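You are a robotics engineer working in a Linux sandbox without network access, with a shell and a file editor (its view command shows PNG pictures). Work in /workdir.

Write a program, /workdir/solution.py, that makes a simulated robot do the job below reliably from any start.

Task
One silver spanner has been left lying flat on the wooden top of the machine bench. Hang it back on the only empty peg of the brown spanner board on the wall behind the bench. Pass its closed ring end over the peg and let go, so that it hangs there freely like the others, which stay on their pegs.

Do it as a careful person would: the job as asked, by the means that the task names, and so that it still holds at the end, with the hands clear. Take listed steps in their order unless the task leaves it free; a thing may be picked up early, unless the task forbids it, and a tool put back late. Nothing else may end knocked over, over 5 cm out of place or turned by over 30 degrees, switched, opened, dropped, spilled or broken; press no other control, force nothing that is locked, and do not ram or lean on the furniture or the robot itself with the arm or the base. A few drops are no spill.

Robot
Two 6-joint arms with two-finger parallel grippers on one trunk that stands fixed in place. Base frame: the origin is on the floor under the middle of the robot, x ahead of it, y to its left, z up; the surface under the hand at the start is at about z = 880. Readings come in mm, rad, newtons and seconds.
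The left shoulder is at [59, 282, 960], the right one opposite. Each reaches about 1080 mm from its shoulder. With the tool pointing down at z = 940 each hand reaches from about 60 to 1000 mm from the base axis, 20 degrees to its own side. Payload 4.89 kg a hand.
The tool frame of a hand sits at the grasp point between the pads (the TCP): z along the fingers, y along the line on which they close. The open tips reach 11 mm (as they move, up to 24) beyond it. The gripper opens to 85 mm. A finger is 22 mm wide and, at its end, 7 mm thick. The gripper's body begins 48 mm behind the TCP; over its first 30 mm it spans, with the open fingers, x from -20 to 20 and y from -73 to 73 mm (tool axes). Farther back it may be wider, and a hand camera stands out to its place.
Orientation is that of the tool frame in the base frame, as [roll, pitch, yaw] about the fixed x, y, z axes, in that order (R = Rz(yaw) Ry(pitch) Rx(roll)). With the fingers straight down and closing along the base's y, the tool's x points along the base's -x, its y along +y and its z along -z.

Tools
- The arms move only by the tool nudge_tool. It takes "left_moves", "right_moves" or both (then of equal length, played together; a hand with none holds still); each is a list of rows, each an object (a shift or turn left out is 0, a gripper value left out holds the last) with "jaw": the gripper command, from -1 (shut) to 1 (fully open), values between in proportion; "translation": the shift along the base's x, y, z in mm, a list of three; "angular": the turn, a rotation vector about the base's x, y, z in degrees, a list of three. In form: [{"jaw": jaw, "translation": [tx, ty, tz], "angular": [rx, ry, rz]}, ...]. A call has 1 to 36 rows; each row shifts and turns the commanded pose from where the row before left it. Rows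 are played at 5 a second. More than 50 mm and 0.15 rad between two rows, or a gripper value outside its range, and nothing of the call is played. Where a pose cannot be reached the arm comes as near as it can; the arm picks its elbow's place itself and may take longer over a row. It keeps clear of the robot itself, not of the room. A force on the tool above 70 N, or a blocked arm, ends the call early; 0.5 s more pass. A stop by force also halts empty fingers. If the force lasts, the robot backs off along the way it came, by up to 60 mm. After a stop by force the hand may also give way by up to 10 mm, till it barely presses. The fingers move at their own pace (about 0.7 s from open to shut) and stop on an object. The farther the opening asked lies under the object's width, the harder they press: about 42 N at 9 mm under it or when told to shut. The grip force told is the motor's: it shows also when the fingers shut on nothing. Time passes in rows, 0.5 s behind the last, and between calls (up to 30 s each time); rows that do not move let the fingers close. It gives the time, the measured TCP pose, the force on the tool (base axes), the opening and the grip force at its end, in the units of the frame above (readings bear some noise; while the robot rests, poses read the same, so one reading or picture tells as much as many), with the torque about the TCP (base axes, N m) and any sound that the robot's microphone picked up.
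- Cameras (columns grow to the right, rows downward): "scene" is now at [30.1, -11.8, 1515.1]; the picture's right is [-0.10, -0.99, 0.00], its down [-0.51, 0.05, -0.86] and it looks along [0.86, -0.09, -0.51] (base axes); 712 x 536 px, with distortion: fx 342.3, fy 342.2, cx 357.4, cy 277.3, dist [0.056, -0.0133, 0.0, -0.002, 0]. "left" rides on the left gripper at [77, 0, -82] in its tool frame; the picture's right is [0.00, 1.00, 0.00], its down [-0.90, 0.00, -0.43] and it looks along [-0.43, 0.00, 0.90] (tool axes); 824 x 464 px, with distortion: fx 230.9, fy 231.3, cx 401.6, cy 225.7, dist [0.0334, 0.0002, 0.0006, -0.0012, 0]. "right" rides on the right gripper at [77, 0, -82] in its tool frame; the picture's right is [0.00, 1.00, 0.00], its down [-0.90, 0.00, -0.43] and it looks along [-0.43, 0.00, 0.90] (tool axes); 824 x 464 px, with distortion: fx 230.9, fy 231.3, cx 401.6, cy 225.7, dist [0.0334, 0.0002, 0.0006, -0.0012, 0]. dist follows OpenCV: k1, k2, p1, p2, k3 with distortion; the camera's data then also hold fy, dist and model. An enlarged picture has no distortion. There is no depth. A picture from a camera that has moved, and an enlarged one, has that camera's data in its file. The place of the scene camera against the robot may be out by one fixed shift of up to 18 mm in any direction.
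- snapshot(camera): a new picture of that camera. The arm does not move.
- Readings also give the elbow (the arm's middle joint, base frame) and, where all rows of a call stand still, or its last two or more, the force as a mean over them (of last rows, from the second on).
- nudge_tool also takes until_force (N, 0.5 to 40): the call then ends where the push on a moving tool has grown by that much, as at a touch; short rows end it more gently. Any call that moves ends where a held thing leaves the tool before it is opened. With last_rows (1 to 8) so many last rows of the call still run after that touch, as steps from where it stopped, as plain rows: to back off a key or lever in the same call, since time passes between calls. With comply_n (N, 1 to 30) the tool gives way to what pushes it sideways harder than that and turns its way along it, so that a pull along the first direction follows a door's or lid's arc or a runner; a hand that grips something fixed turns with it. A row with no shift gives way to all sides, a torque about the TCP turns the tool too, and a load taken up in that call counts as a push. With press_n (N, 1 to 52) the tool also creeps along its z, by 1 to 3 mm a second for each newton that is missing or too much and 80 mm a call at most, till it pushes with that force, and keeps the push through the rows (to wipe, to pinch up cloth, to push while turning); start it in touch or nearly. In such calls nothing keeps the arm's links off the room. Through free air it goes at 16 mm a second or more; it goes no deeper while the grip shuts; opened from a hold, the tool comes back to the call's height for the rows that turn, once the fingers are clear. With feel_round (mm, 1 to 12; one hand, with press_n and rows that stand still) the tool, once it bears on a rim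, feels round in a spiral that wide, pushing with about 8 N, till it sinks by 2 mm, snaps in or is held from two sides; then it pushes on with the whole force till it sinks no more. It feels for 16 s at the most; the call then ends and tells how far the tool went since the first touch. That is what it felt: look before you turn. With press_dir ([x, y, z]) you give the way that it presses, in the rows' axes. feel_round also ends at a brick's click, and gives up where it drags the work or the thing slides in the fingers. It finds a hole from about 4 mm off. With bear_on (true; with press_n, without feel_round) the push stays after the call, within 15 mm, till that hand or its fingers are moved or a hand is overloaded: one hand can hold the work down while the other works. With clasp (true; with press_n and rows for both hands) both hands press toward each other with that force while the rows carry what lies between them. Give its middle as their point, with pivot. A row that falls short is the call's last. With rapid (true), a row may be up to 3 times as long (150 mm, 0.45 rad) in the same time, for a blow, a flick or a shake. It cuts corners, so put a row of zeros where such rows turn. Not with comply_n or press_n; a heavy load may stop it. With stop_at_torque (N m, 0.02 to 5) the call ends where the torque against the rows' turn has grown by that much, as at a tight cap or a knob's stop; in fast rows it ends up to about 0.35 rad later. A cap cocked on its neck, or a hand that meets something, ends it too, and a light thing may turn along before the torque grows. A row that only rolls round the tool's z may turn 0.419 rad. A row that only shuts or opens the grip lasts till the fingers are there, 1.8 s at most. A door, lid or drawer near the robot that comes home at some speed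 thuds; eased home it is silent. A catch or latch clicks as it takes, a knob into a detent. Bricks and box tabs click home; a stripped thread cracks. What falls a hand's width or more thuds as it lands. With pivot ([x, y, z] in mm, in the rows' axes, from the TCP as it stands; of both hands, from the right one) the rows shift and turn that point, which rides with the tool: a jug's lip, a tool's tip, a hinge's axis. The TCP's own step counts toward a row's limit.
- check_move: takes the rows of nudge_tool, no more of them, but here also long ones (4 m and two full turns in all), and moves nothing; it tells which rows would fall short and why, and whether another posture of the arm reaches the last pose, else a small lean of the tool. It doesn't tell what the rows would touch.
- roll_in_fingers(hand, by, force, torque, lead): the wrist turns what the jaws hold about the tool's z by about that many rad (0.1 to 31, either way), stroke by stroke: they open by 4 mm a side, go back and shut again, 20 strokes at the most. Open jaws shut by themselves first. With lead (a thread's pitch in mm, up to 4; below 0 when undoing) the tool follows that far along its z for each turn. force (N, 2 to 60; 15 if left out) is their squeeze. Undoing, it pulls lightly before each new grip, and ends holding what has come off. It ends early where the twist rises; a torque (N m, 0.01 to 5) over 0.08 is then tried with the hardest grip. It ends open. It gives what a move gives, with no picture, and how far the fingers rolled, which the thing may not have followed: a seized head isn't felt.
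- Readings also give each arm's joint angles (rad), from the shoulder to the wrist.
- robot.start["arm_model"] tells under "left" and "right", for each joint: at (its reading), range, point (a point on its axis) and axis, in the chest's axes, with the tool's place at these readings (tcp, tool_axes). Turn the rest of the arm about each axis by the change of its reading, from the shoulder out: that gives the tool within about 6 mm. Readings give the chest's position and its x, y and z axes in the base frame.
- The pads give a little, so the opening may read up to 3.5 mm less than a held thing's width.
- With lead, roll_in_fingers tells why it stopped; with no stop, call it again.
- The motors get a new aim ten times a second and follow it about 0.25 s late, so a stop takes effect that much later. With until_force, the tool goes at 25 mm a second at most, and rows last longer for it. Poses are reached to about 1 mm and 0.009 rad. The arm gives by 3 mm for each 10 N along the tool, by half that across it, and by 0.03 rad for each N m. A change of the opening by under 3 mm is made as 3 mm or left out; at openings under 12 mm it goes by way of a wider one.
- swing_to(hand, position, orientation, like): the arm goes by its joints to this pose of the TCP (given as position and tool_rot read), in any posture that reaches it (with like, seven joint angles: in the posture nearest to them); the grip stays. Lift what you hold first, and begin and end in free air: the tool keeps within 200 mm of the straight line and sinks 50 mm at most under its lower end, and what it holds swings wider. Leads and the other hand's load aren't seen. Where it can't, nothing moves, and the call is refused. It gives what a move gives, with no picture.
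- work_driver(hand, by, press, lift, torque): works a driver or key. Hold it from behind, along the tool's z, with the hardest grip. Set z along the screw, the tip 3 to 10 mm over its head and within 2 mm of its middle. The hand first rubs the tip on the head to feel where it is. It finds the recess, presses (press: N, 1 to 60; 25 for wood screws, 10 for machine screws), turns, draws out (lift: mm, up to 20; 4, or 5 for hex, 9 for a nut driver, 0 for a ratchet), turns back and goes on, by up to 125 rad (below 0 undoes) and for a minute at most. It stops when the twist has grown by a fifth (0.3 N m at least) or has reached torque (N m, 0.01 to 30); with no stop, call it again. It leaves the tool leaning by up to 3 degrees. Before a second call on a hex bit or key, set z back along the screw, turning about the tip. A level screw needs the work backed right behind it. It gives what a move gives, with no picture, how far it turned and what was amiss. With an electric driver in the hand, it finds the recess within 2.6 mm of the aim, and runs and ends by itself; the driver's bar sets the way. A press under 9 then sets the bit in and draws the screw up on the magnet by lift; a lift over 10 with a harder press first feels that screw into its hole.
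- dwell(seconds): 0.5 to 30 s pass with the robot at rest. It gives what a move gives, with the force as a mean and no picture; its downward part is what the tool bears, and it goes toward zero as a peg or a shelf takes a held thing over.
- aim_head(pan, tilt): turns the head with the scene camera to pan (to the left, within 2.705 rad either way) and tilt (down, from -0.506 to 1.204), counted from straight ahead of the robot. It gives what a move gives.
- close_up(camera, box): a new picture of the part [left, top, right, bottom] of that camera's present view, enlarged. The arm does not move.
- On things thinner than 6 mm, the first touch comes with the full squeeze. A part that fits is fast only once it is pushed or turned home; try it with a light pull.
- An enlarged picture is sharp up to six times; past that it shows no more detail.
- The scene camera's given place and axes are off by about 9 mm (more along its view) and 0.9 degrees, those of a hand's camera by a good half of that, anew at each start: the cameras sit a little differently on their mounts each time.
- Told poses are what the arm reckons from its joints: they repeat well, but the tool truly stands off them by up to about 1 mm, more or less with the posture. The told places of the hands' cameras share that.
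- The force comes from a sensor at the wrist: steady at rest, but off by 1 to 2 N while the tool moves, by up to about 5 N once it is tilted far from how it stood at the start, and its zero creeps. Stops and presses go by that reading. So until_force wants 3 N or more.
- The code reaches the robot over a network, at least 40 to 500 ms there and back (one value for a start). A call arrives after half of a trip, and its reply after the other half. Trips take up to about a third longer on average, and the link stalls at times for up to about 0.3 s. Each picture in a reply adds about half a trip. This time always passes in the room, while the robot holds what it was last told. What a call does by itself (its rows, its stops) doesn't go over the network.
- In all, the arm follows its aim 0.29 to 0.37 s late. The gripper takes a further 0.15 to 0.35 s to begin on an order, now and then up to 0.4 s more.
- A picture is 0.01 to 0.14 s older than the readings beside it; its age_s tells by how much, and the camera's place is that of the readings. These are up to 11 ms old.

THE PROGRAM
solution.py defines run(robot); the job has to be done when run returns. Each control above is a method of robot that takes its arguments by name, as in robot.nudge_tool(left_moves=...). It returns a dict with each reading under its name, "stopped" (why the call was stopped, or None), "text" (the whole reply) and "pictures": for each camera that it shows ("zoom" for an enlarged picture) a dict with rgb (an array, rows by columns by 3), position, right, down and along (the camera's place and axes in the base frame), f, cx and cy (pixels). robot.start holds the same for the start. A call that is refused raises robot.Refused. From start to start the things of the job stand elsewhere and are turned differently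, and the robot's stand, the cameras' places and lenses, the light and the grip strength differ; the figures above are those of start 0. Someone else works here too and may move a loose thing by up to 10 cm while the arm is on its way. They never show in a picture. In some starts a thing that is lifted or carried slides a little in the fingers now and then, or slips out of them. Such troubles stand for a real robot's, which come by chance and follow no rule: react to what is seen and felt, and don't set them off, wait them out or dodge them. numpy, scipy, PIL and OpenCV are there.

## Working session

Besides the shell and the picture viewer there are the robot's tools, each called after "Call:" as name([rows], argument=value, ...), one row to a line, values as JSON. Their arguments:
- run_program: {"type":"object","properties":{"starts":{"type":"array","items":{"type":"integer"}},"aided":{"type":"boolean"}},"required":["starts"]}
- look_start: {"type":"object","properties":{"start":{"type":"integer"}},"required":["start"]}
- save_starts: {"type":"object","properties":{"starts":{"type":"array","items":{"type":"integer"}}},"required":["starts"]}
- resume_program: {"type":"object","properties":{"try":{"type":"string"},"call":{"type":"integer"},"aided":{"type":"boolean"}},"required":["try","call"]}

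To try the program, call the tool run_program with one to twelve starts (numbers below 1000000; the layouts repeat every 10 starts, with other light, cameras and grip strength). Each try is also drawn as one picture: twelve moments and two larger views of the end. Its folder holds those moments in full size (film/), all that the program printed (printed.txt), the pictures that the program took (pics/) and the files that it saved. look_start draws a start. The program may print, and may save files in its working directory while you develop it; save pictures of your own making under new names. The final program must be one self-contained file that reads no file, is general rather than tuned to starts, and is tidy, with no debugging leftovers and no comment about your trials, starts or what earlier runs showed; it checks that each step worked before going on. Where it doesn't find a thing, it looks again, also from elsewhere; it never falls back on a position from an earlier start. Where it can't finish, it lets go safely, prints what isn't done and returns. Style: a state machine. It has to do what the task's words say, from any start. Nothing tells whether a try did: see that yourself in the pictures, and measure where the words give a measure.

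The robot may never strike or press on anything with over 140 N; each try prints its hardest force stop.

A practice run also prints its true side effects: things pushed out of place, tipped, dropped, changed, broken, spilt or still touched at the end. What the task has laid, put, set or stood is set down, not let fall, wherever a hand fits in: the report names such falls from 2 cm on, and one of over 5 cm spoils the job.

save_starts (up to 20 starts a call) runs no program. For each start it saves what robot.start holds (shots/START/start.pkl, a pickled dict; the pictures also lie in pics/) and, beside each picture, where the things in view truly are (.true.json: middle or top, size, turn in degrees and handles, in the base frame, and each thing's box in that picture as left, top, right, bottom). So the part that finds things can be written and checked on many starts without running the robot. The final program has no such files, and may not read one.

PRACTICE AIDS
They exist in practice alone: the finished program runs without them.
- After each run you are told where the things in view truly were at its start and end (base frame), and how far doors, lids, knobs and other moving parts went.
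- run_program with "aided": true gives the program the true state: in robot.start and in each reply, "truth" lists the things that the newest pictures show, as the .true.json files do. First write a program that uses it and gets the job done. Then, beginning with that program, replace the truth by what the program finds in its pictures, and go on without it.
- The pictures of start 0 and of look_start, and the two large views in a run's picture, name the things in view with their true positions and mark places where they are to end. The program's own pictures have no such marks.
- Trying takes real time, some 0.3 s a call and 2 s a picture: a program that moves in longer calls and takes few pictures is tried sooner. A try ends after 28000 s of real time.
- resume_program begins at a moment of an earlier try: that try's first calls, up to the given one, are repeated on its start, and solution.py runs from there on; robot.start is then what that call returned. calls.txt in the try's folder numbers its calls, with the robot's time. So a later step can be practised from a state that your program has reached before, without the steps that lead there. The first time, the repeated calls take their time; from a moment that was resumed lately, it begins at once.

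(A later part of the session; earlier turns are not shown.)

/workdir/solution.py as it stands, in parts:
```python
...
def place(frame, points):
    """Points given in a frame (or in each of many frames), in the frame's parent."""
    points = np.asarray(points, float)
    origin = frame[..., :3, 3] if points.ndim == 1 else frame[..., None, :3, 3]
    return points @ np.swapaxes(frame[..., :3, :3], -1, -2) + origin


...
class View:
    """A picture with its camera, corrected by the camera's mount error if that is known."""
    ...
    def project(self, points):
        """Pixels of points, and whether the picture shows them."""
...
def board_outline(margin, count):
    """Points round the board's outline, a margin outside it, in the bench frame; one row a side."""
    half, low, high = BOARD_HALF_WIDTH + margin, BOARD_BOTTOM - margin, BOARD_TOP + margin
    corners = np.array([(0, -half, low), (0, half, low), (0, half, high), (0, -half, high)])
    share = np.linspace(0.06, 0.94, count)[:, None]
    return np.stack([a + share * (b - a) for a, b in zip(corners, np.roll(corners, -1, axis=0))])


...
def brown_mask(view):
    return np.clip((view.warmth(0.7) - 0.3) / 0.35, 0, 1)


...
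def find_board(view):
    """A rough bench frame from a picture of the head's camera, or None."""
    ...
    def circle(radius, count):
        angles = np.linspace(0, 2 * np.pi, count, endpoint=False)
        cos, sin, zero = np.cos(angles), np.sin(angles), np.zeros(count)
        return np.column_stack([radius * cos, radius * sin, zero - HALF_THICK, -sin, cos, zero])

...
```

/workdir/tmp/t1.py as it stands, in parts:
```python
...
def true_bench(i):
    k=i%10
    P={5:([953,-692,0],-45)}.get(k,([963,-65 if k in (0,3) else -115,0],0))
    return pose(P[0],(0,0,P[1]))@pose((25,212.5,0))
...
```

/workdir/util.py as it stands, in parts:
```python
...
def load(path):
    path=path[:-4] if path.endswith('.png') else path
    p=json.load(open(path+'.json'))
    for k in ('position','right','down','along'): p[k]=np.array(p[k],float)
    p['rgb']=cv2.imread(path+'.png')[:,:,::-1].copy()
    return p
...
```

```bash
cd /workdir && sed -n 520,1152p solution.py | head -c 29000
```

```text
        self.limits[4] = np.sort(np.sign(self.rest[4]) * np.array([0.35, np.pi - 0.35]))    # and the flat wrist
        self.link_spheres = self.cover_links()

    def cover_links(self):
        """For each link between shoulder and flange, spheres that cover it in the rest posture."""
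        _, shoulder, elbow, wrist1, wrist2, flange = self.points
        inward = unit(wrist2 - wrist1)
        inner_elbow = elbow + inward * ((shoulder - elbow) @ inward)
        back = -self.rest_tool[:3, 2]
        wrist3 = flange + back * ((wrist2 - flange) @ back)

        def chain(a, b, radius, count):
            return np.column_stack([np.linspace(a, b, count), np.full(count, radius)])

        return {1: np.vstack([chain((shoulder + inner_elbow) / 2, inner_elbow, 62, 4),
                              chain(inner_elbow + 20 * inward, elbow, 66, 4)]),
                2: np.vstack([chain(elbow, wrist1, 50, 9), chain(wrist1 - 25 * inward, wrist1 + 40 * inward, 46, 3)]),
                3: chain(wrist2 - 25 * unit(wrist3 - wrist2), wrist3, 45, 5),
                4: chain(wrist3 + 25 * back, flange - 20 * back, 42, 7)}

    def links(self, joints):
        """How each link is moved from its rest posture."""
        moved, out = np.eye(4), []
        for i, (point, axis) in enumerate(zip(self.points, self.axes)):
            moved = moved @ pose(point, np.degrees(joints[..., i, None] - self.rest[i]) * axis) @ pose(-point)
            out.append(moved)
        return out

    def tool(self, joints):
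        return self.links(joints)[-1] @ self.rest_tool

    def spheres(self, joints, on_tool):
        """Centres and radii of the spheres of the links and of those on the tool, and each one's link."""
        links = self.links(joints)
        groups = [(links[i], spheres, i) for i, spheres in self.link_spheres.items()]
        groups.append((links[-1] @ self.rest_tool, on_tool, 5))
        return (np.concatenate([place(frame, spheres[:, :3]) for frame, spheres, _ in groups], axis=-2),
                np.concatenate([spheres[:, 3] for _, spheres, _ in groups]),
                np.concatenate([np.full(len(spheres), i) for _, spheres, i in groups]))

    def solve(self, tools):
        """Joint angles for tool poses, with elbow and wrist as in the rest posture, and which are in reach."""
        joints = np.tile(self.rest, (len(tools), 1))
        for _ in range(60):
            links = self.links(joints)
            now = links[-1] @ self.rest_tool
            miss = np.hstack([tools[:, :3, 3] - now[:, :3, 3], 250 * (tools[:, :3, 2] - now[:, :3, 2])])
            columns = []
            for link, point, axis in zip(links[:5], self.points, self.axes):
                axis = link[:, :3, :3] @ axis
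                columns.append(np.hstack([np.cross(axis, now[:, :3, 3] - place(link, point)),
                                          250 * np.cross(axis, now[:, :3, 2])]))
            rows = np.stack(columns, axis=1)
            step = np.linalg.solve(rows @ rows.swapaxes(1, 2) + 100 * np.eye(5), rows @ miss[..., None])[..., 0]
            step *= 0.2 / np.maximum(abs(step).max(axis=1, keepdims=True), 0.2)
            joints[:, :5] = np.clip(joints[:, :5] + step, *self.limits[:5].T)
        roll = (difference(now, tools)[1] * (links[-1][:, :3, :3] @ self.axes[5])).sum(axis=1)
        joints[:, 5] = (joints[:, 5] + roll + np.pi) % (2 * np.pi) - np.pi
        rolls_there = (joints[:, 5] > self.limits[5, 0]) & (joints[:, 5] < self.limits[5, 1])
        return joints, (np.linalg.norm(miss, axis=1) < 0.5) & rolls_there


class Arm:
    """One arm with its hand and camera: looks, and moves that keep clear of the workplace."""

    def __init__(self, robot, side, bench):
        self.robot, self.side, self.bench = robot, side, bench
        self.kinematics = Kinematics(robot.start, side)
        self.read(robot.start)
        self.told_camera = np.linalg.inv(self.tool) @ View(robot.start["pictures"][side]).pose
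        self.mount = np.eye(4)
        self.held = None                            # the spanner's pose in the tool frame, while gripped
        self.margin = 50.0                          # room to keep in passing; less once the bench is measured
        other = Kinematics(robot.start, "left" if side == "right" else "right")
        self.other_arm = other.spheres(other.rest, np.array([(0, 0, 0, 60), (0, 0, -90, 100.0)]))[:2]

    def read(self, reply):
        self.tool = pose(reply[f"{self.side}_position"],
                         Rotation.from_euler("xyz", reply[f"{self.side}_tool_rot"]).as_rotvec(degrees=True))
        self.joints = np.array(reply[f"{self.side}_joint angles"])[Kinematics.JOINTS]
        self.opening = reply[f"{self.side}_grip_width"]

    # --- the camera

    @property
    def camera(self):
        """The camera's pose in the tool frame."""
        return self.told_camera @ self.mount

    def view(self, picture):
        tip = place(np.linalg.inv(self.camera), (14, 0, FINGERTIP))
        return View(picture, self.mount, tip[1] / tip[2])

    def snapshot(self):
        return self.view(self.robot.snapshot(camera=self.side)["pictures"][self.side])

    def close_up(self, points):
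        """An enlarged view that takes in these points."""
        whole = View(self.robot.start["pictures"][self.side])
        whole.pose = self.tool @ self.camera
        whole.origin = whole.pose[:3, 3]
        pixels = whole.project(np.asarray(points))[0]
        size = np.array(whole.rgb.shape[1::-1])
        low, high = np.clip(pixels.min(axis=0), 0, size), np.clip(pixels.max(axis=0), 0, size)
        span = size * np.clip(((high - low) / size).max(), 0.2, 1)
        corner = np.clip((low + high - span) / 2, 0, size - span)
        box = [int(value) for value in (*corner, *(corner + span))]
        return self.view(self.robot.close_up(camera=self.side, box=box)["pictures"]["zoom"])

    def gaze_poses(self, eye, target, tops):
        """Tool poses that show the target from the eye above the fingers; one for each way up of the picture."""
        poses = [pose_from_axes(eye, top, target - eye) for top in tops]
        return np.array(poses) @ pose(turn=(0, 8, 0)) @ pose(-self.camera[:3, 3])

    # --- room to move

    def clearance(self, joints, crowded=True, opening=None):
        """The least room between the arm, with what it holds, and everything else."""
        on_tool = hand_spheres(self.opening if opening is None else opening)
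        if self.held is not None and crowded:
            on_tool = np.vstack([on_tool, spanner_spheres(self.held)])
        centres, radii, link = self.kinematics.spheres(joints, on_tool)
        on_bench = place(np.linalg.inv(self.bench), centres)
        room = machine_distance(on_bench)
        if crowded:
            room = np.minimum(room, box_distance(on_bench, CROWDED_BOXES))
        room[..., link > 1] = np.minimum(room, box_distance(centres, ROBOT_BOXES))[..., link > 1]
        least = (room - radii).min(axis=-1)
        bulky = (link > 2) & (radii > 10)
        others = [self.other_arm, (centres[..., link == 1, :], radii[link == 1])]
        for other_centres, other_radii in others:
            gaps = np.linalg.norm(centres[..., bulky, None, :] - other_centres[..., None, :, :], axis=-1)
            least = np.minimum(least, (gaps - radii[bulky, None] - other_radii).min(axis=(-1, -2)))
        return least

    def passable(self, a, b, ends, end_room):
        """Whether the straight joint paths from rows a to rows b keep their margin, less near tight ends."""
        a, b = np.broadcast_arrays(np.atleast_2d(a), np.atleast_2d(b))
        path = np.linspace(a, b, int(abs(b - a)[:, :5].max() / 0.04) + 12, axis=1)
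        from_ends = np.linalg.norm(self.kinematics.tool(path)[..., None, :3, 3] - ends, axis=-1)
        wanted = np.minimum(self.margin, (end_room - 3 + 0.12 * from_ends).min(axis=-1))
        return (self.clearance(path) >= wanted).all(axis=1)

    def route(self, goal):
        """Joint waypoints from here to the goal."""
        both = np.array([self.joints, goal])
        ends = (self.kinematics.tool(both)[:, :3, 3], self.clearance(both))
        if self.passable(self.joints, goal, *ends)[0]:
            return [goal]
        random = np.random.default_rng(0)
        for scatter in (0.1, 0.2, 0.35, 0.5, 0.7):
            vias = self.joints + random.random((120, 1)) * (goal - self.joints) + random.normal(0, scatter, (120, 6))
            vias = np.clip(vias, *self.kinematics.limits.T)
            vias = vias[self.clearance(vias) >= self.margin]
            vias = vias[np.argsort(np.linalg.norm(vias[:, None] - both, axis=-1).sum(axis=1))][:40]
            if len(vias):
                first, last = self.passable(self.joints, vias, *ends), self.passable(vias, goal, *ends)
                if (first & last).any():
                    return [vias[first & last][0], goal]
                for a, b in itertools.product(vias[first][:4], vias[last][:4]):
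                    if self.passable(a, b, *ends)[0]:
                        return [a, b, goal]
        raise Setback("there is no clear way for the arm")

    # --- moves

    def play(self, rows, **stops):
        """Play rows and let the arm settle; tells whether a touch ended them early."""
        reply = self.robot.nudge_tool(**{f"{self.side}_moves": rows + [{}, {}]}, **stops)
        self.read(reply)
        if self.held is not None and not self.grips_shank():
            self.held = None
            raise Setback("the spanner has slipped out of the fingers")
        if reply["stopped"] and not stops:
            raise Setback(f"the arm was stopped: {reply['stopped']}")
        return bool(reply["stopped"])

    def follow(self, path, step, **stops):
        """Follow a dense path of poses, at most a step a row, easing in and out."""
        shift, turn = difference(path[:-1], path[1:])
        effort = np.maximum(np.linalg.norm(shift, axis=1) / step, np.linalg.norm(turn, axis=1) / 0.11)
        done = np.r_[0, np.cumsum(effort)]
        count = int(done[-1]) + 3
        pace = np.minimum(np.minimum(np.arange(count) + 1, count - np.arange(count)), 3)
        marks = np.searchsorted(done, done[-1] * np.cumsum(pace) / pace.sum()).clip(0, len(path) - 1)
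        marks[-1] = len(path) - 1
        for chunk in np.array_split(marks, (count + 33) // 34):
            poses = np.concatenate([[self.tool], path[chunk]])
            rows = [{"translation": shift.tolist(), "angular": np.degrees(turn).tolist()}
                    for shift, turn in zip(*difference(poses[:-1], poses[1:]))]
            if self.play(rows, **stops):
                return True
        return False

    def straight(self, goal, step=20.0, **stops):
        """Move the tool in a straight line; tells whether a touch ended the move early."""
        shift, turn = difference(self.tool, goal)
        share = np.linspace(0, 1, 400)[:, None]
        path = pose(turn=share * np.degrees(turn)) @ self.tool
        path[:, :3, 3] = self.tool[:3, 3] + share * shift
        return self.follow(path, step, **stops)

    def settle_at(self, goal, **stops):
        """Move to a nearby pose as exactly as the arm can."""
        for _ in range(3):
            shift, turn = difference(self.tool, goal)
            if np.linalg.norm(shift) < 0.6 and np.linalg.norm(turn) < 0.007:
                return
            if self.straight(goal, 8.0, **stops):
                raise Setback("the hand met something")
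        if np.linalg.norm(difference(self.tool, goal)[0]) > 3:
            raise Setback("the hand does not get where it should")

    def travel(self, goal):
        """Go to these joint angles on a clear route."""
        for waypoint in self.route(goal):
            self.follow(self.kinematics.tool(np.linspace(self.joints, waypoint, 600)), 32.0)
            if abs(self.joints - waypoint).max() > 0.15:
                raise Setback("the arm did not reach its waypoint")

    def travel_to_any(self, tools, room=None):
        """Go to the nearest of these tool poses that is in reach and clear; tells whether there is one."""
        joints, in_reach = self.kinematics.solve(tools)
        joints = joints[in_reach & (self.clearance(joints) >= (self.margin if room is None else room))]
        if len(joints):
            self.travel(joints[np.argmin(np.linalg.norm((joints - self.joints) * (2, 2, 2, 1, 1, 1), axis=1))])
        return len(joints) > 0

    def look(self, eye, target, tops=None):
        """Bring the camera to the eye, looking at the target; tells whether it could."""
        if tops is None:
            around = pose_from_axes(eye, (0.3, 0.9, 0.3), target - eye)
            tops = (around @ pose(turn=np.outer(np.arange(0, 360, 20), UP)))[:, :3, 0]
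        return self.travel_to_any(self.gaze_poses(eye, target, tops))

    # --- the fingers

    def set_opening(self, opening, rows=1):
        """Move the fingers to an opening, spread over so many rows."""
        self.held = None
        widths = np.linspace(self.opening, opening, rows + 1)[1:]
        self.play([{"jaw": float(np.clip(2 * width / FULL_OPENING - 1, -1, 1))} for width in widths] + [{}, {}])

    def grips_shank(self):
        return abs(self.opening - 2 * SHANK_HALF_WIDTH) < 3.5


# ------------------------------------------------------------------ planning the grasp and the hanging

Grasp = collections.namedtuple("Grasp", "held opening hangs")


def plan_hanging(arm, peg_tip, helds):
    """For each way of holding the spanner, the tool pose that has its ring well on the peg, or None."""
    tilts = np.array(list(itertools.product((0, -6, 6, -10, 10, -14, 14), (0, -5, 5), (0, -4, 4, -8, 8, -12, 12, -16, 16))))
    upright = pose_from_axes(np.zeros(3), UP, (1, 0, 0))
    ring = place(np.linalg.inv(arm.bench), peg_tip) - HANG_DEPTH * PEG_AXIS
    spanners = arm.bench @ pose(ring, tilts * (0, 0, 1)) @ pose(turn=tilts * (1, 1, 0)) @ upright
    plans = []
    for held in helds:
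        tools = spanners @ np.linalg.inv(held)
        joints, in_reach = arm.kinematics.solve(shifted(tools, 3 * UP))
        usable = in_reach & (arm.clearance(joints, crowded=False, opening=2 * SHANK_HALF_WIDTH) > 8)
        cost = abs(tilts) @ (1, 2, 1) + 80 * np.maximum(0.38 - joints[:, 2], 0)
        plans.append(tools[np.argmin(np.where(usable, cost, np.inf))] if usable.any() else None)
    return plans


def ring_in_sight(arm, held):
    """Whether the hand's camera sees a spanner held this way as far as the middle of its ring and beyond."""
    ends = place(np.linalg.inv(arm.camera) @ held, [(6, 0, 0), (-22, 0, 0)])
    fingers = place(np.linalg.inv(arm.camera), (14, 0, FINGERTIP))
    slopes = ends[:, 1] / ends[:, 2]
    return held[0, 0] > 0 and slopes[0] > -0.92 and slopes[1] < fingers[1] / fingers[2]


def plan_grasp(arm, spanner, clutter, peg_tip):
    """The grasp with room for the fingers that best suits the hanging, or None."""
    to_bench = np.linalg.inv(arm.bench)
    along, flip, tilt, lean = np.array(list(itertools.product(
        np.arange(28, 136, 4), (0, 180), (0, -10, 10, -20, 20), (0, -5, 5))), float).T
    zero = np.zeros_like(along)
    turns = pose(turn=np.column_stack([zero, zero, flip])) @ pose(turn=np.column_stack([lean, tilt, zero]))
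    dislike = 0.025 * abs(along - 88) + 0.12 * abs(tilt) + 0.3 * abs(lean)
    options = []
    for gaps in itertools.product((2.2, 3.2, 4.5, 6), repeat=2):
        opening = 2 * SHANK_HALF_WIDTH + sum(gaps)
        raised = 11 * abs(np.sin(np.radians(tilt))) + (opening / 2 + 7) * abs(np.sin(np.radians(lean)))
        tips = np.column_stack([-along, zero + (gaps[1] - gaps[0]) / 2, HALF_THICK - raised])
        tools = pose(tips) @ turns @ pose(-FINGERTIP * UP)
        spheres = hand_spheres(opening)
        centres = place(spanner @ tools, spheres[:, :3])
        room = np.minimum(machine_distance(place(to_bench, centres)), clutter.distance(centres)) - spheres[:, 3]
        room = np.minimum(room.min(axis=1), min(gaps))
        worth = 4 * np.log(np.maximum(room, 0.1)) + 0.05 * sum(gaps) - dislike
        options += [(worth[i], i, tools[i], opening) for i in np.flatnonzero(room > 0.8)]

    hangs, best, best_worth = {}, None, -np.inf
    for worth, i, tool, opening in sorted(options, key=lambda option: -option[0]):
        if worth <= best_worth:
            break
        held = np.linalg.inv(tool)
        if i not in hangs:
            approach = shifted(spanner @ tool, np.outer(np.linspace(0, HOVER, 8), UP))
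            joints, in_reach = arm.kinematics.solve(approach)
            free = (in_reach.all() and abs(np.diff(joints, axis=0)).max() < 0.5
                    and arm.clearance(joints, crowded=False, opening=opening).min() > 0.7
                    and arm.clearance(joints, crowded=False, opening=0).min() > 3)
            hangs[i] = None if not free else (ring_in_sight(arm, held)
                                              and plan_hanging(arm, peg_tip, [held])[0] is not None)
        if hangs[i] is not None and worth - 4 * (not hangs[i]) > best_worth:
            best, best_worth = Grasp(held, opening, hangs[i]), worth - 4 * (not hangs[i])
    print("grasp worth", best_worth, len(options), len(hangs))
    return best


# ------------------------------------------------------------------ the job

class Job:
    """The state machine: each state does one step, checks it, and returns the state that follows."""

    MOST_VISITS = 8

    def __init__(self, robot):
        self.robot = robot
        self.arm = None
        self.sides = ["right", "left"]              # the arms that have not been tried yet
        self.bench = None
        self.wood_warmth = None
        self.peg = None                             # index of the empty peg
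        self.peg_tip = None
        self.spanner = None                         # pose of the lying spanner, as last seen
        self.grasp = None
        self.hanging = None                         # tool pose with the ring on the peg
        self.resume = self.survey                   # where to go on after a setback with an empty hand

    def run(self):
        state, visits = self.survey, collections.Counter()
        while state is not None:
            visits[state.__name__] += 1
            if visits[state.__name__] > self.MOST_VISITS:
                state = self.give_up
            print("state:", state.__name__)
            try:
                state = state()
            except (Setback, self.robot.Refused) as trouble:
                print("setback:", trouble)
                state = None if state == self.give_up else self.recover

    def on_bench(self, *point):
        return place(self.bench, point)

    @property
    def peg_axis(self):
        return self.bench[:3, :3] @ PEG_AXIS

    # --- getting to know the place

    def survey(self):
        """Find the board with the head's camera."""
        for pan in (None, 0.0, -0.6, 0.6, -1.1, 1.1):
            if pan is None:
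                picture = self.robot.start["pictures"]["scene"]
            else:
                self.robot.aim_head(pan=pan, tilt=0.2)
                picture = self.robot.snapshot(camera="scene")["pictures"]["scene"]
            self.bench = find_board(View(picture))
            if self.bench is not None:
                print("bench", self.bench[:2, 3].round(1), np.degrees(np.arctan2(*self.bench[1::-1, 0])).round(2))
                return self.choose_arm
        return self.clear_the_view

    def clear_the_view(self):
        """Draw both hands back and outward, out of the head's sight of the wall."""
        self.robot.nudge_tool(left_moves=[{"translation": [-12, 7, 0]}] * 10,
                              right_moves=[{"translation": [-12, -7, 0]}] * 10)
        return self.survey

    def choose_arm(self):
        """Take the next arm that has not been tried."""
        if not self.sides:
            return self.give_up
        if self.arm is not None:
            self.arm.travel(self.arm.kinematics.rest)
        self.arm = Arm(self.robot, self.sides.pop(0), self.bench)
        self.arm.read(self.robot.dwell(seconds=0.5))
        return self.calibrate

    def calibrate(self):
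        """Look at the bench from several sides to learn how the hand's camera sits on its mount."""
        self.resume = self.calibrate
        target, views = self.on_bench(-570, -270, BENCH_TOP), []
        for x, y, height, spin in ((-30, -40, 400, 0), (-150, -60, 330, 40), (-170, 60, 330, 70), (-60, 30, 310, 20),
                                   (-170, 110, 300, -30), (-200, -20, 280, -65), (-110, -40, 320, -20), (-130, 20, 260, 10)):
            top = self.bench[:3, :3] @ (-np.cos(np.radians(spin)), -np.sin(np.radians(spin)), 0)
            if self.arm.look(target + self.bench[:3, :3] @ (x, y, height), target, [top]):
                views.append(View(self.robot.snapshot(camera=self.arm.side)["pictures"][self.arm.side]))
        if len(views) < 4:
            return self.choose_arm
        self.arm.mount, agreeing = calibrate_mount(views)
        print("mount", len(views), agreeing, self.arm.mount[:3, 3].round(2), np.degrees(difference(np.eye(4), self.arm.mount)[1]).round(3))
        if agreeing < 120:
            raise Setback("the views of the hand's camera do not agree")
        return self.read_board

    def board_views(self):
        """Views of the whole board by the hand's camera, from one place after another."""
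        middle = self.on_bench(0, 0, 1400)
        for x, y, z in ((-480, -290, 1400), (-430, -330, 1440), (-560, -250, 1470), (-480, 200, 1450)):
            if self.arm.look(self.on_bench(x, y, z), middle, [UP, -UP]):
                yield self.arm.close_up(place(self.bench, board_outline(55, 5).reshape(-1, 3)))

    def read_board(self):
        """Measure where the board is, and see which of its pegs is empty."""
        self.resume = self.read_board
        for view in self.board_views():
            bench, contrast = fit_board(view, self.bench, (20, 20, 5, 0.2, 0.2, 2), (20, 8, 3, 1.2))
            evidence = hung_evidence(view, bench)
            print("board", bench[:2, 3].round(1), np.degrees(np.arctan2(*bench[1::-1, 0])).round(2), contrast.round(2), evidence.round(2))
            if np.sort(contrast)[1] > 0.5 and (evidence < 0.15).sum() == 1:
                break
        else:
            raise Setback("no single empty peg is to be seen")
        self.bench = self.arm.bench = bench
        self.arm.margin = 25.0
        self.peg = int(np.nanargmin(evidence))
        self.peg_tip = place(bench, PEG_ROOTS[self.peg] + PEG_LENGTH * PEG_AXIS)
        warmth, seen = view.sample(view.warmth(), place(bench, board_outline(-15, 30)))
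        self.wood_warmth = np.median(warmth[seen])
        if plan_hanging(self.arm, self.peg_tip, [pose((95, 0, FINGERTIP - HALF_THICK))])[0] is None:
            return self.choose_arm
        return self.search

    # --- picking the spanner up

    def search(self):
        """Look over the bench for the spanner, nearest places first."""
        self.resume = self.search
        self.arm.set_opening(FULL_OPENING)
        spots = list(place(self.bench, SEARCH_SPOTS))
        near = self.arm.tool[:3, 3] if self.spanner is None else place(self.spanner, SPANNER_MIDDLE)
        spots.sort(key=lambda spot: np.linalg.norm((spot - near)[:2]))
        for spot in spots:
            for x, y, height in ((0, 0, 370), (-100, -60, 360), (-200, 0, 400), (0, -150, 400), (-100, 0, 480)):
                if self.arm.look(spot + self.bench[:3, :3] @ (x, y, height), spot, [-self.bench[:3, 0], self.bench[:3, 0]]):
                    corners = spot + np.array([(-200, -260, 0), (-200, 260, 0), (200, -260, 0), (200, 260, 0)]) @ self.bench[:3, :3].T
                    found = detect_spanner(self.arm.close_up(corners), spot)
                    if found is not None:
                        self.spanner = found
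                        return self.inspect
                    break
        raise Setback("the spanner is nowhere to be seen")

    def inspect(self):
        """View the spanner and what stands round it from several sides, and choose a grasp."""
        middle = place(self.spanner, SPANNER_MIDDLE)
        axes = pose_from_axes(middle, self.spanner[:3, 0], UP)
        around = place(axes, list(itertools.product((-125, 125), (-130, 130), (0,))))
        tops = (axes @ pose(turn=np.outer((0, -25, 25, -50, 50), UP)))[:, :3, 0]
        views = []
        for x, y in ((-140, 0), (0, -140), (0, 140), (140, 0), (0, 0)):
            for height in (240, 290, 340):
                eye = place(axes, (x, y, height))
                if self.arm.look(eye, middle, tops) or self.arm.look(eye, middle):
                    views.append(self.arm.close_up(around))
                    break
        if len(views) < 2:
            raise Setback("the camera cannot get round the spanner")
        spanner, parts = fit_spanner(views, self.spanner, (3, 3, 4, 2, 2, 1.5))
        print("inspect", len(views), place(spanner, SPANNER_MIDDLE).round(1), spanner[:3, 0].round(3), spanner[:3, 2].round(3), {k: round(v, 2) for k, v in parts.items()})
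        if not is_spanner(parts):
            raise Setback("the spanner is no longer where it was seen")
        if -spanner[2, 2] > np.cos(np.radians(6)) and abs(spanner[2, 0]) < 0.02:
            spanner = pose_from_axes(place(spanner, SPANNER_MIDDLE), spanner[:3, 0], -UP) @ pose(-SPANNER_MIDDLE)
        self.spanner = spanner
        ground = place(spanner, SPANNER_MIDDLE) - HALF_THICK * UP
        self.grasp = plan_grasp(self.arm, spanner, Clutter(views, ground, self.wood_warmth, spanner), self.peg_tip)
        if self.grasp is None:
            raise Setback("there is no room for the fingers beside the spanner")
        print("grasp", self.grasp.held[:3, 3].round(1), np.degrees(difference(np.eye(4), self.grasp.held)[1]).round(), self.grasp.opening, self.grasp.hangs)
        return self.reach_down

    def grasp_pose(self, height=0.0):
        return shifted(self.spanner @ np.linalg.inv(self.grasp.held), height * UP)

    def reach_down(self):
        """Lower the fingers on either side of the shank, looking again on the way."""
        arm = self.arm
        arm.set_opening(self.grasp.opening)
        if not arm.travel_to_any(self.grasp_pose(HOVER)[None], room=3):
            raise Setback("the hand cannot get over the spanner")
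        for height in (HOVER, 45.0):
            if arm.straight(self.grasp_pose(height), 5.0, until_force=6):
                raise Setback("the hand met something on its way down")
            view = arm.close_up(place(self.spanner, [(25, -25, 0), (25, 25, 0), (-130, -25, 0), (-130, 25, 0)]))
            spanner, parts = fit_spanner([view], self.spanner, (1.5, 1.5, 0, 0, 0, 1))
            moved = np.linalg.norm(place(spanner, EDGE_POINTS) - place(self.spanner, EDGE_POINTS), axis=1).max()
            print("relook", place(spanner, SPANNER_MIDDLE).round(1), round(moved, 1), {k: round(v, 2) for k, v in parts.items()})
            if parts["shank"] < 0.2 or moved > 5:
                raise Setback("the spanner is no longer where it was seen")
            self.spanner = spanner
        arm.settle_at(self.grasp_pose(40.0), until_force=6)
        if not arm.straight(self.grasp_pose(8.0), 3.0, until_force=5):
            arm.straight(self.grasp_pose(-3.0), 1.0, until_force=4)
        short = arm.tool[2, 3] - self.grasp_pose()[2, 3]
        print("touch", difference(self.grasp_pose(), arm.tool)[0].round(1))
        if short > 2.5:
            raise Setback("the fingers came down on something")
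        return self.take

    def take(self):
        """Shut the fingers on the shank and lift the spanner clear."""
        arm = self.arm
        arm.play([{"translation": [0, 0, 0.6]}])
        arm.set_opening(0)
        print("width", arm.opening)
        if not arm.grips_shank():
            raise Setback("the fingers did not close on the shank")
        arm.held = self.grasp.held.copy()
        arm.held[1, 3] = 0
        if arm.straight(shifted(arm.tool, HOVER * UP), 5.0, until_force=12):
            raise Setback("the spanner caught on something")
        return self.carry if self.grasp.hangs else self.lay_down

    def lay_down(self):
        raise Setback("not yet")

    # --- hanging it up

    def measure_held(self, view=None):
        """See how the spanner sits in the fingers; returns how far its ring has moved in them."""
        arm = self.arm
        if view is None:
            view = arm.close_up(place(arm.tool, [(125, -25, 20), (125, 25, 20), (5, -25, 20), (5, 25, 20)]))
        tool = view.pose @ np.linalg.inv(arm.camera)
        spanner, parts = fit_spanner([view], tool @ arm.held, (1.5, 1, 1.5, 1, 1.5, 0.7), pivot=(0, 0, 0))
        held = np.linalg.inv(tool) @ spanner
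        print("held", held[:3, 3].round(1), np.degrees(difference(np.eye(4), held)[1]).round(1), {k: round(v, 2) for k, v in parts.items()})
        if not is_spanner(parts):
            raise Setback("the ring is not to be seen in the hand")
  
```

```bash
cd /workdir && sed -n 1020,1152p solution.py; cat tmp/t1.py; cat util.py
```

```text
            self.spanner = spanner
        arm.settle_at(self.grasp_pose(40.0), until_force=6)
        if not arm.straight(self.grasp_pose(8.0), 3.0, until_force=5):
            arm.straight(self.grasp_pose(-3.0), 1.0, until_force=4)
        short = arm.tool[2, 3] - self.grasp_pose()[2, 3]
        print("touch", difference(self.grasp_pose(), arm.tool)[0].round(1))
        if short > 2.5:
            raise Setback("the fingers came down on something")
        return self.take

    def take(self):
        """Shut the fingers on the shank and lift the spanner clear."""
        arm = self.arm
        arm.play([{"translation": [0, 0, 0.6]}])
        arm.set_opening(0)
        print("width", arm.opening)
        if not arm.grips_shank():
            raise Setback("the fingers did not close on the shank")
        arm.held = self.grasp.held.copy()
        arm.held[1, 3] = 0
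        if arm.straight(shifted(arm.tool, HOVER * UP), 5.0, until_force=12):
            raise Setback("the spanner caught on something")
        return self.carry if self.grasp.hangs else self.lay_down

    def lay_down(self):
        raise Setback("not yet")

    # --- hanging it up

    def measure_held(self, view=None):
        """See how the spanner sits in the fingers; returns how far its ring has moved in them."""
        arm = self.arm
        if view is None:
            view = arm.close_up(place(arm.tool, [(125, -25, 20), (125, 25, 20), (5, -25, 20), (5, 25, 20)]))
        tool = view.pose @ np.linalg.inv(arm.camera)
        spanner, parts = fit_spanner([view], tool @ arm.held, (1.5, 1, 1.5, 1, 1.5, 0.7), pivot=(0, 0, 0))
        held = np.linalg.inv(tool) @ spanner
        print("held", held[:3, 3].round(1), np.degrees(difference(np.eye(4), held)[1]).round(1), {k: round(v, 2) for k, v in parts.items()})
        if not is_spanner(parts):
            raise Setback("the ring is not to be seen in the hand")
        moved = np.linalg.norm(held[:3, 3] - arm.held[:3, 3])
        arm.held = held
        return moved

    def before_peg(self, distance):
        """The tool pose with the ring on the peg's line, this far short of its tip."""
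        ring = place(self.hanging, self.arm.held[:3, 3])
        return shifted(self.hanging, self.peg_tip + distance * self.peg_axis - ring)

    def carry(self):
        """Bring the spanner upright before the empty peg."""
        self.measure_held()
        self.hanging = plan_hanging(self.arm, self.peg_tip, [self.arm.held])[0]
        if self.hanging is None:
            return self.lay_down
        if not self.arm.travel_to_any(self.before_peg(60)[None]):
            raise Setback("the hand cannot get before the peg")
        return self.aim

    def peg_view(self):
        ring = place(self.arm.tool @ self.arm.held, [(20, -20, 0), (20, 20, 0), (-45, 0, 0)])
        tip = self.peg_tip + np.array(list(itertools.product((-12, 12), repeat=3)))
        return self.arm.close_up(np.vstack([ring, tip]))

    def aim(self):
        """Fix the peg's tip from both sides of the ring, then line the ring up with the peg."""
        arm, origins, directions = self.arm, [], []
        for side in (-1, 1):
            tool = self.before_peg(55)
            eye, ring = place(tool, arm.camera[:3, 3]), place(tool, arm.held[:3, 3])
            beyond = eye + unit(ring - eye) * np.linalg.norm(self.peg_tip - eye)
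            across = self.bench[:3, 1]
            arm.straight(shifted(tool, across * ((self.peg_tip - beyond) @ across + 34 * side)))
            view = self.peg_view()
            origins.append(view.origin)
            directions.append(find_peg_tip(view, self.peg_tip, 9))
        tip, miss = meet(origins, directions)
        print("tip", tip.round(1), (tip - self.peg_tip).round(1), round(miss, 2))
        if miss > 1.5 or np.linalg.norm(tip - self.peg_tip) > 15:
            raise Setback("the two views of the peg do not agree")
        self.peg_tip = tip
        self.measure_held(view)
        arm.straight(self.before_peg(30))
        return self.thread

    def thread(self):
        """Pass the ring over the peg and lower it until the peg bears it."""
        arm = self.arm
        arm.settle_at(self.before_peg(13), until_force=5)
        self.measure_held(self.peg_view())
        arm.settle_at(self.before_peg(13), until_force=5)
        if arm.straight(self.before_peg(-HANG_DEPTH), 2.0, until_force=4):
            raise Setback("the ring met the peg")
        top = arm.tool[2, 3]
        touched = arm.straight(shifted(arm.tool, -11 * UP), 0.6, until_force=3)
        print("lowered", touched, round(top - arm.tool[2, 3], 1), arm.joints)
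        if not touched:
            raise Setback("the peg does not bear the ring")
        return self.release

    def release(self):
        """Let go slowly, so that the spanner comes to hang without swinging, and draw back."""
        self.resume = self.verify
        self.arm.set_opening(58, rows=11)
        self.arm.straight(shifted(self.arm.tool, -110 * self.bench[:3, 0]), 12.0)
        return self.verify

    def verify(self):
        """See that a spanner now hangs on every peg."""
        for view in self.board_views():
            evidence = hung_evidence(view, self.bench)
            print("verify", evidence.round(2))
            if (evidence > 0.15).all():
                return self.finish
        return self.search

    def finish(self):
        self.arm.travel(self.arm.kinematics.rest)
        print("done: the spanner hangs on its peg")
        return None

    # --- when things go wrong

    def recover(self):
        return self.give_up

    def give_up(self):
        print("not done: the spanner is not on its peg")
        return None


def run(robot):
    Job(robot).run()
import sys,time,pickle; sys.path.insert(0,'.')
from solution import *
def true_bench(i):
    k=i%10
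    P={5:([953,-692,0],-45)}.get(k,([963,-65 if k in (0,3) else -115,0],0))
    return pose(P[0],(0,0,P[1]))@pose((25,212.5,0))
if __name__=='__main__':
  for i in range(20):
    s=pickle.load(open(f'shots/{i}/start.pkl','rb')); t=time.time()
    b=find_board(View(s['pictures']['scene']))
    if b is None: print(i,None); continue
    e=np.linalg.inv(true_bench(i))@b
    print(i,e[:2,3].round(),np.degrees(np.arctan2(e[1,0],e[0,0])).round(1),'at press',(place(e,(-500,-100,0))-(-500,-100,0))[:2].round(),round(time.time()-t,1))
import numpy as np, cv2, json
def load(path):
    path=path[:-4] if path.endswith('.png') else path
    p=json.load(open(path+'.json'))
    for k in ('position','right','down','along'): p[k]=np.array(p[k],float)
    p['rgb']=cv2.imread(path+'.png')[:,:,::-1].copy()
    return p
def project(p,X):
    d=np.asarray(X,float)-p['position']; z=d@p['along']
    x=d@p['right']/z; y=d@p['down']/z
    if p.get('dist') is not None:
        k1,k2,p1,p2,k3=p['dist']; r2=x*x+y*y; g=1+k1*r2+k2*r2*r2+k3*r2**3
        x,y=x*g+2*p1*x*y+p2*(r2+2*x*x), y*g+p1*(r2+2*y*y)+2*p2*x*y
    return np.stack([p['cx']+p['f']*x,p['cy']+p.get('fy',p['f'])*y],-1)
def ray(p,u,v):
    x=(u-p['cx'])/p['f']; y=(v-p['cy'])/p.get('fy',p['f'])
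    if p.get('dist') is not None:
        x,y=cv2.undistortPoints(np.array([[[x,y]]],float),np.eye(3),np.array(p['dist'],float))[0,0]
    d=p['along']+x*p['right']+y*p['down']; return d/np.linalg.norm(d)
def tri(obs):
    A=np.zeros((3,3)); b=np.zeros(3)
    for p,u,v in obs:
        d=ray(p,u,v); M=np.eye(3)-np.outer(d,d); A+=M; b+=M@p['position']
    return np.linalg.solve(A,b)
def onplane(p,u,v,n,c):
    d=ray(p,u,v); n=np.array(n,float); return p['position']+d*(c-n@p['position'])/(n@d)
def rectify(p,o,ex,ey,w,h,res):
    I,J=np.meshgrid(np.arange(w),np.arange(h))
    X=np.array(o,float)+I[...,None]*res*np.array(ex,float)+J[...,None]*res*np.array(ey,float)
    uv=project(p,X).astype(np.float32)
    return cv2.remap(p['rgb'],uv[...,0],uv[...,1],cv2.INTER_LINEAR)
def save(f,im): cv2.imwrite(f,np.ascontiguousarray(im[:,:,::-1]))
```

```bash
cd /workdir && cat > tmp/t2.py <<'E'
import sys,time,pickle; sys.path.insert(0,'.'); sys.path.insert(0,'tmp')
from solution import *
from t1 import true_bench
ims=[]
for i in (1,2,3,5,9,10):
    s=pickle.load(open(f'shots/{i}/start.pkl','rb'))
    v=View(s['pictures']['scene']); im=v.rgb.copy()
    for b,c in ((true_bench(i),(0,255,0)),):
        px=v.project(place(b,board_outline(0,12).reshape(-1,3)))[0]
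        for u,w in px: cv2.circle(im,(int(round(u)),int(round(w))),1,c,-1)
    ims.append(im[:330])
o=np.vstack([np.hstack(ims[i:i+2]) for i in (0,2,4)])
cv2.imwrite('tmp/a.png',o[:,:,::-1])
E
python3 tmp/t2.py; ls runs runs/005_start1/pics | head -80
```

```text
runs:
002_start5
003_start1
004_start1
005_start1
006_start1

runs/005_start1/pics:
000_left.json
000_left.png
000_right.json
000_right.png
000_scene.json
000_scene.png
004_right.json
004_right.png
006_right.json
006_right.png
009_right.json
009_right.png
011_right.json
011_right.png
014_right.json
014_right.png
016_right.json
016_right.png
023_scene.json
023_scene.png
024_zoom.json
024_zoom.png
026_scene.json
026_scene.png
027_zoom.json
027_zoom.png
029_scene.json
029_scene.png
030_zoom.json
030_zoom.png
032_scene.json
032_scene.png
033_zoom.json
033_zoom.png
037_right.json
037_right.png
039_right.json
039_right.png
042_right.json
042_right.png
044_right.json
044_right.png
047_right.json
047_right.png
```

View /workdir/tmp/a.png

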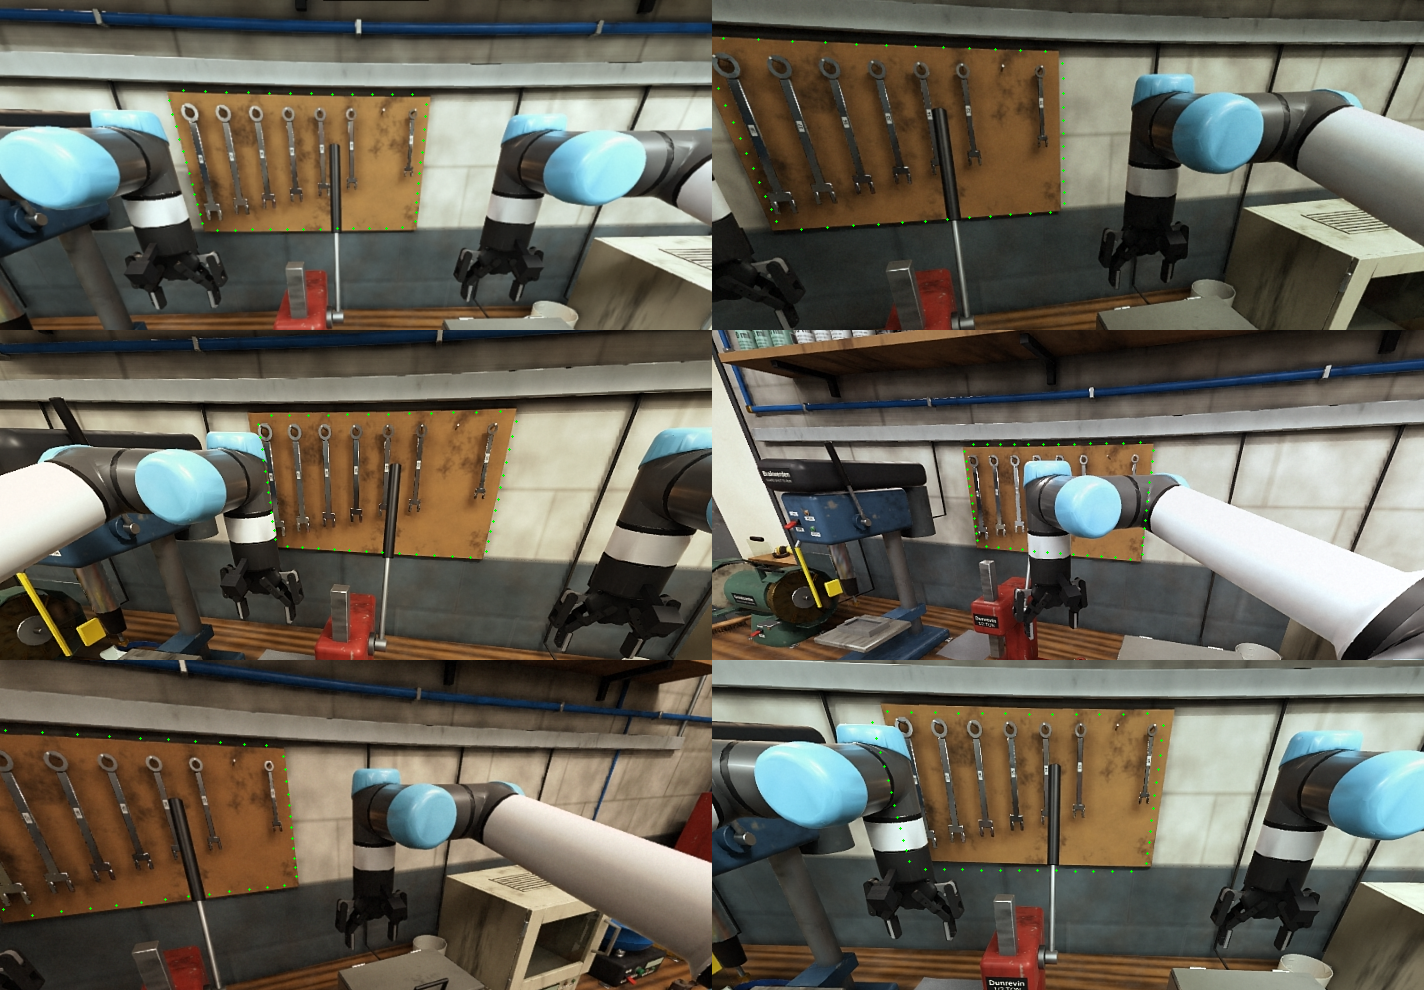

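```bash
cd /workdir && cat > tmp/t2.py <<'E'
import sys,time,pickle; sys.path.insert(0,'.'); sys.path.insert(0,'tmp')
from solution import *
from t1 import true_bench
ims=[]
for i in (1,2,3,5,9,10):
    s=pickle.load(open(f'shots/{i}/start.pkl','rb'))
    v=View(s['pictures']['scene']); im=np.dstack([(brown_mask(v)*255).astype(np.uint8)]*3).copy()
    b=find_board(v)
    if b is not None:
        px=v.project(place(b,board_outline(0,12).reshape(-1,3)))[0]
        for u,w in px: cv2.circle(im,(int(round(u)),int(round(w))),1,(255,0,0),-1)
    ims.append(im[:330])
o=np.vstack([np.hstack(ims[i:i+2]) for i in (0,2,4)])
cv2.imwrite('tmp/a.png',o[:,:,::-1])
E
python3 tmp/t2.py; python3 - <<'E'
import pickle,numpy as np
for r in ('005','006'):
    L=pickle.load(open(f'/workdir/runs/{r}_start1/log.pkl','rb'))
    for i,p in enumerate(L):
        print(r,i,np.round(p['position']),np.round(p['along'],2),round(p['f']))
print(pickle.load(open('/workdir/tmp/x1.pkl','rb')))
E
```

```text
005 0 [ 223.  -60. 1202.] [ 0.43 -0.   -0.9 ] 231
005 1 [ 270. -167. 1181.] [ 0.28  0.33 -0.9 ] 231
005 2 [ 269.   49. 1181.] [ 0.28 -0.33 -0.9 ] 231
005 3 [ 226.  -59. 1121.] [ 0.77 -0.01 -0.64] 231
005 4 [ 223. -154. 1174.] [ 0.43  0.38 -0.82] 231
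005 5 [ 273.  -50. 1080.] [ 0.44  0.   -0.9 ] 231
005 6 [  28.    0. 1508.] [ 0.83  0.   -0.56] 293
005 7 [  28.    0. 1508.] [ 0.83  0.   -0.56] 596
005 8 [  28.    0. 1508.] [ 0.83  0.   -0.56] 293
005 9 [  28.    0. 1508.] [ 0.83  0.   -0.56] 1050
005 10 [  28.    0. 1508.] [ 0.83  0.   -0.56] 293
005 11 [  28.    0. 1508.] [ 0.83  0.   -0.56] 1050
005 12 [  28.    0. 1508.] [ 0.83  0.   -0.56] 293
005 13 [  28.    0. 1508.] [ 0.83  0.   -0.56] 842
005 14 [ 342. -161. 1360.] [ 0.83  0.19 -0.53] 231
005 15 [ 473. -262. 1302.] [ 0.43  0.69 -0.58] 231
005 16 [ 391. -249. 1374.] [ 1.   -0.01 -0.08] 231
005 17 [ 674. -262. 1352.] [ 0.43  0.7  -0.58] 231
005 18 [ 242. -339. 1330.] [ 0.83 -0.2  -0.53] 231
006 0 [  34.    0. 1525.] [ 0.9   0.   -0.44] 293
006 1 [  34.    0. 1525.] [ 0.9   0.   -0.44] 844
006 2 [  34.    0. 1525.] [ 0.9   0.   -0.44] 293
006 3 [  34.    0. 1525.] [ 0.9   0.   -0.44] 533
006 4 [ 316.  -50. 1080.] [ 0.43  0.   -0.9 ] 231
006 5 [ 316.  -50. 1080.] [ 0.43  0.   -0.9 ] 578
006 6 [315. -49. 996.] [ 0.44 -0.   -0.9 ] 231
006 7 [316. -49. 987.] [ 0.43 -0.01 -0.9 ] 231
006 8 [ 316.  -50. 1042.] [ 0.43  0.   -0.9 ] 231
006 9 [ 719. -132. 1560.] [ 0.9   0.1  -0.43] 231
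006 10 [ 719. -132. 1560.] [ 0.9   0.1  -0.43] 711
006 11 [ 778. -134. 1551.] [ 0.9   0.11 -0.42] 231
006 12 [ 778. -134. 1551.] [ 0.9   0.11 -0.42] 713
006 13 [ 822. -133. 1543.] [ 0.9   0.1  -0.43] 231
006 14 [ 822. -133. 1543.] [ 0.9   0.1  -0.43] 713
006 15 [ 863. -134. 1537.] [ 0.9   0.11 -0.43] 231
006 16 [ 863. -134. 1537.] [ 0.9   0.11 -0.43] 715
006 17 [  36.  -12. 1568.] [ 0.99 -0.1  -0.1 ] 293
006 18 [  36.  -12. 1568.] [ 0.99 -0.1  -0.1 ] 1739
006 19 [ 862. -134. 1530.] [ 0.9   0.11 -0.43] 231
006 20 [ 862. -134. 1530.] [ 0.9   0.11 -0.43] 715
006 21 [ 862. -134. 1530.] [ 0.9   0.11 -0.43] 231
006 22 [ 758. -133. 1554.] [ 0.9   0.1  -0.42] 231
006 23 [  36.  -12. 1568.] [ 0.99 -0.1  -0.1 ] 293
006 24 [  36.  -12. 1568.] [ 0.99 -0.1  -0.1 ] 1164
[ 5.31839575e+00 -9.13640910e+00  2.07806610e+00 -5.82102490e-03
  1.20245006e-02  5.80602872e-03]
```

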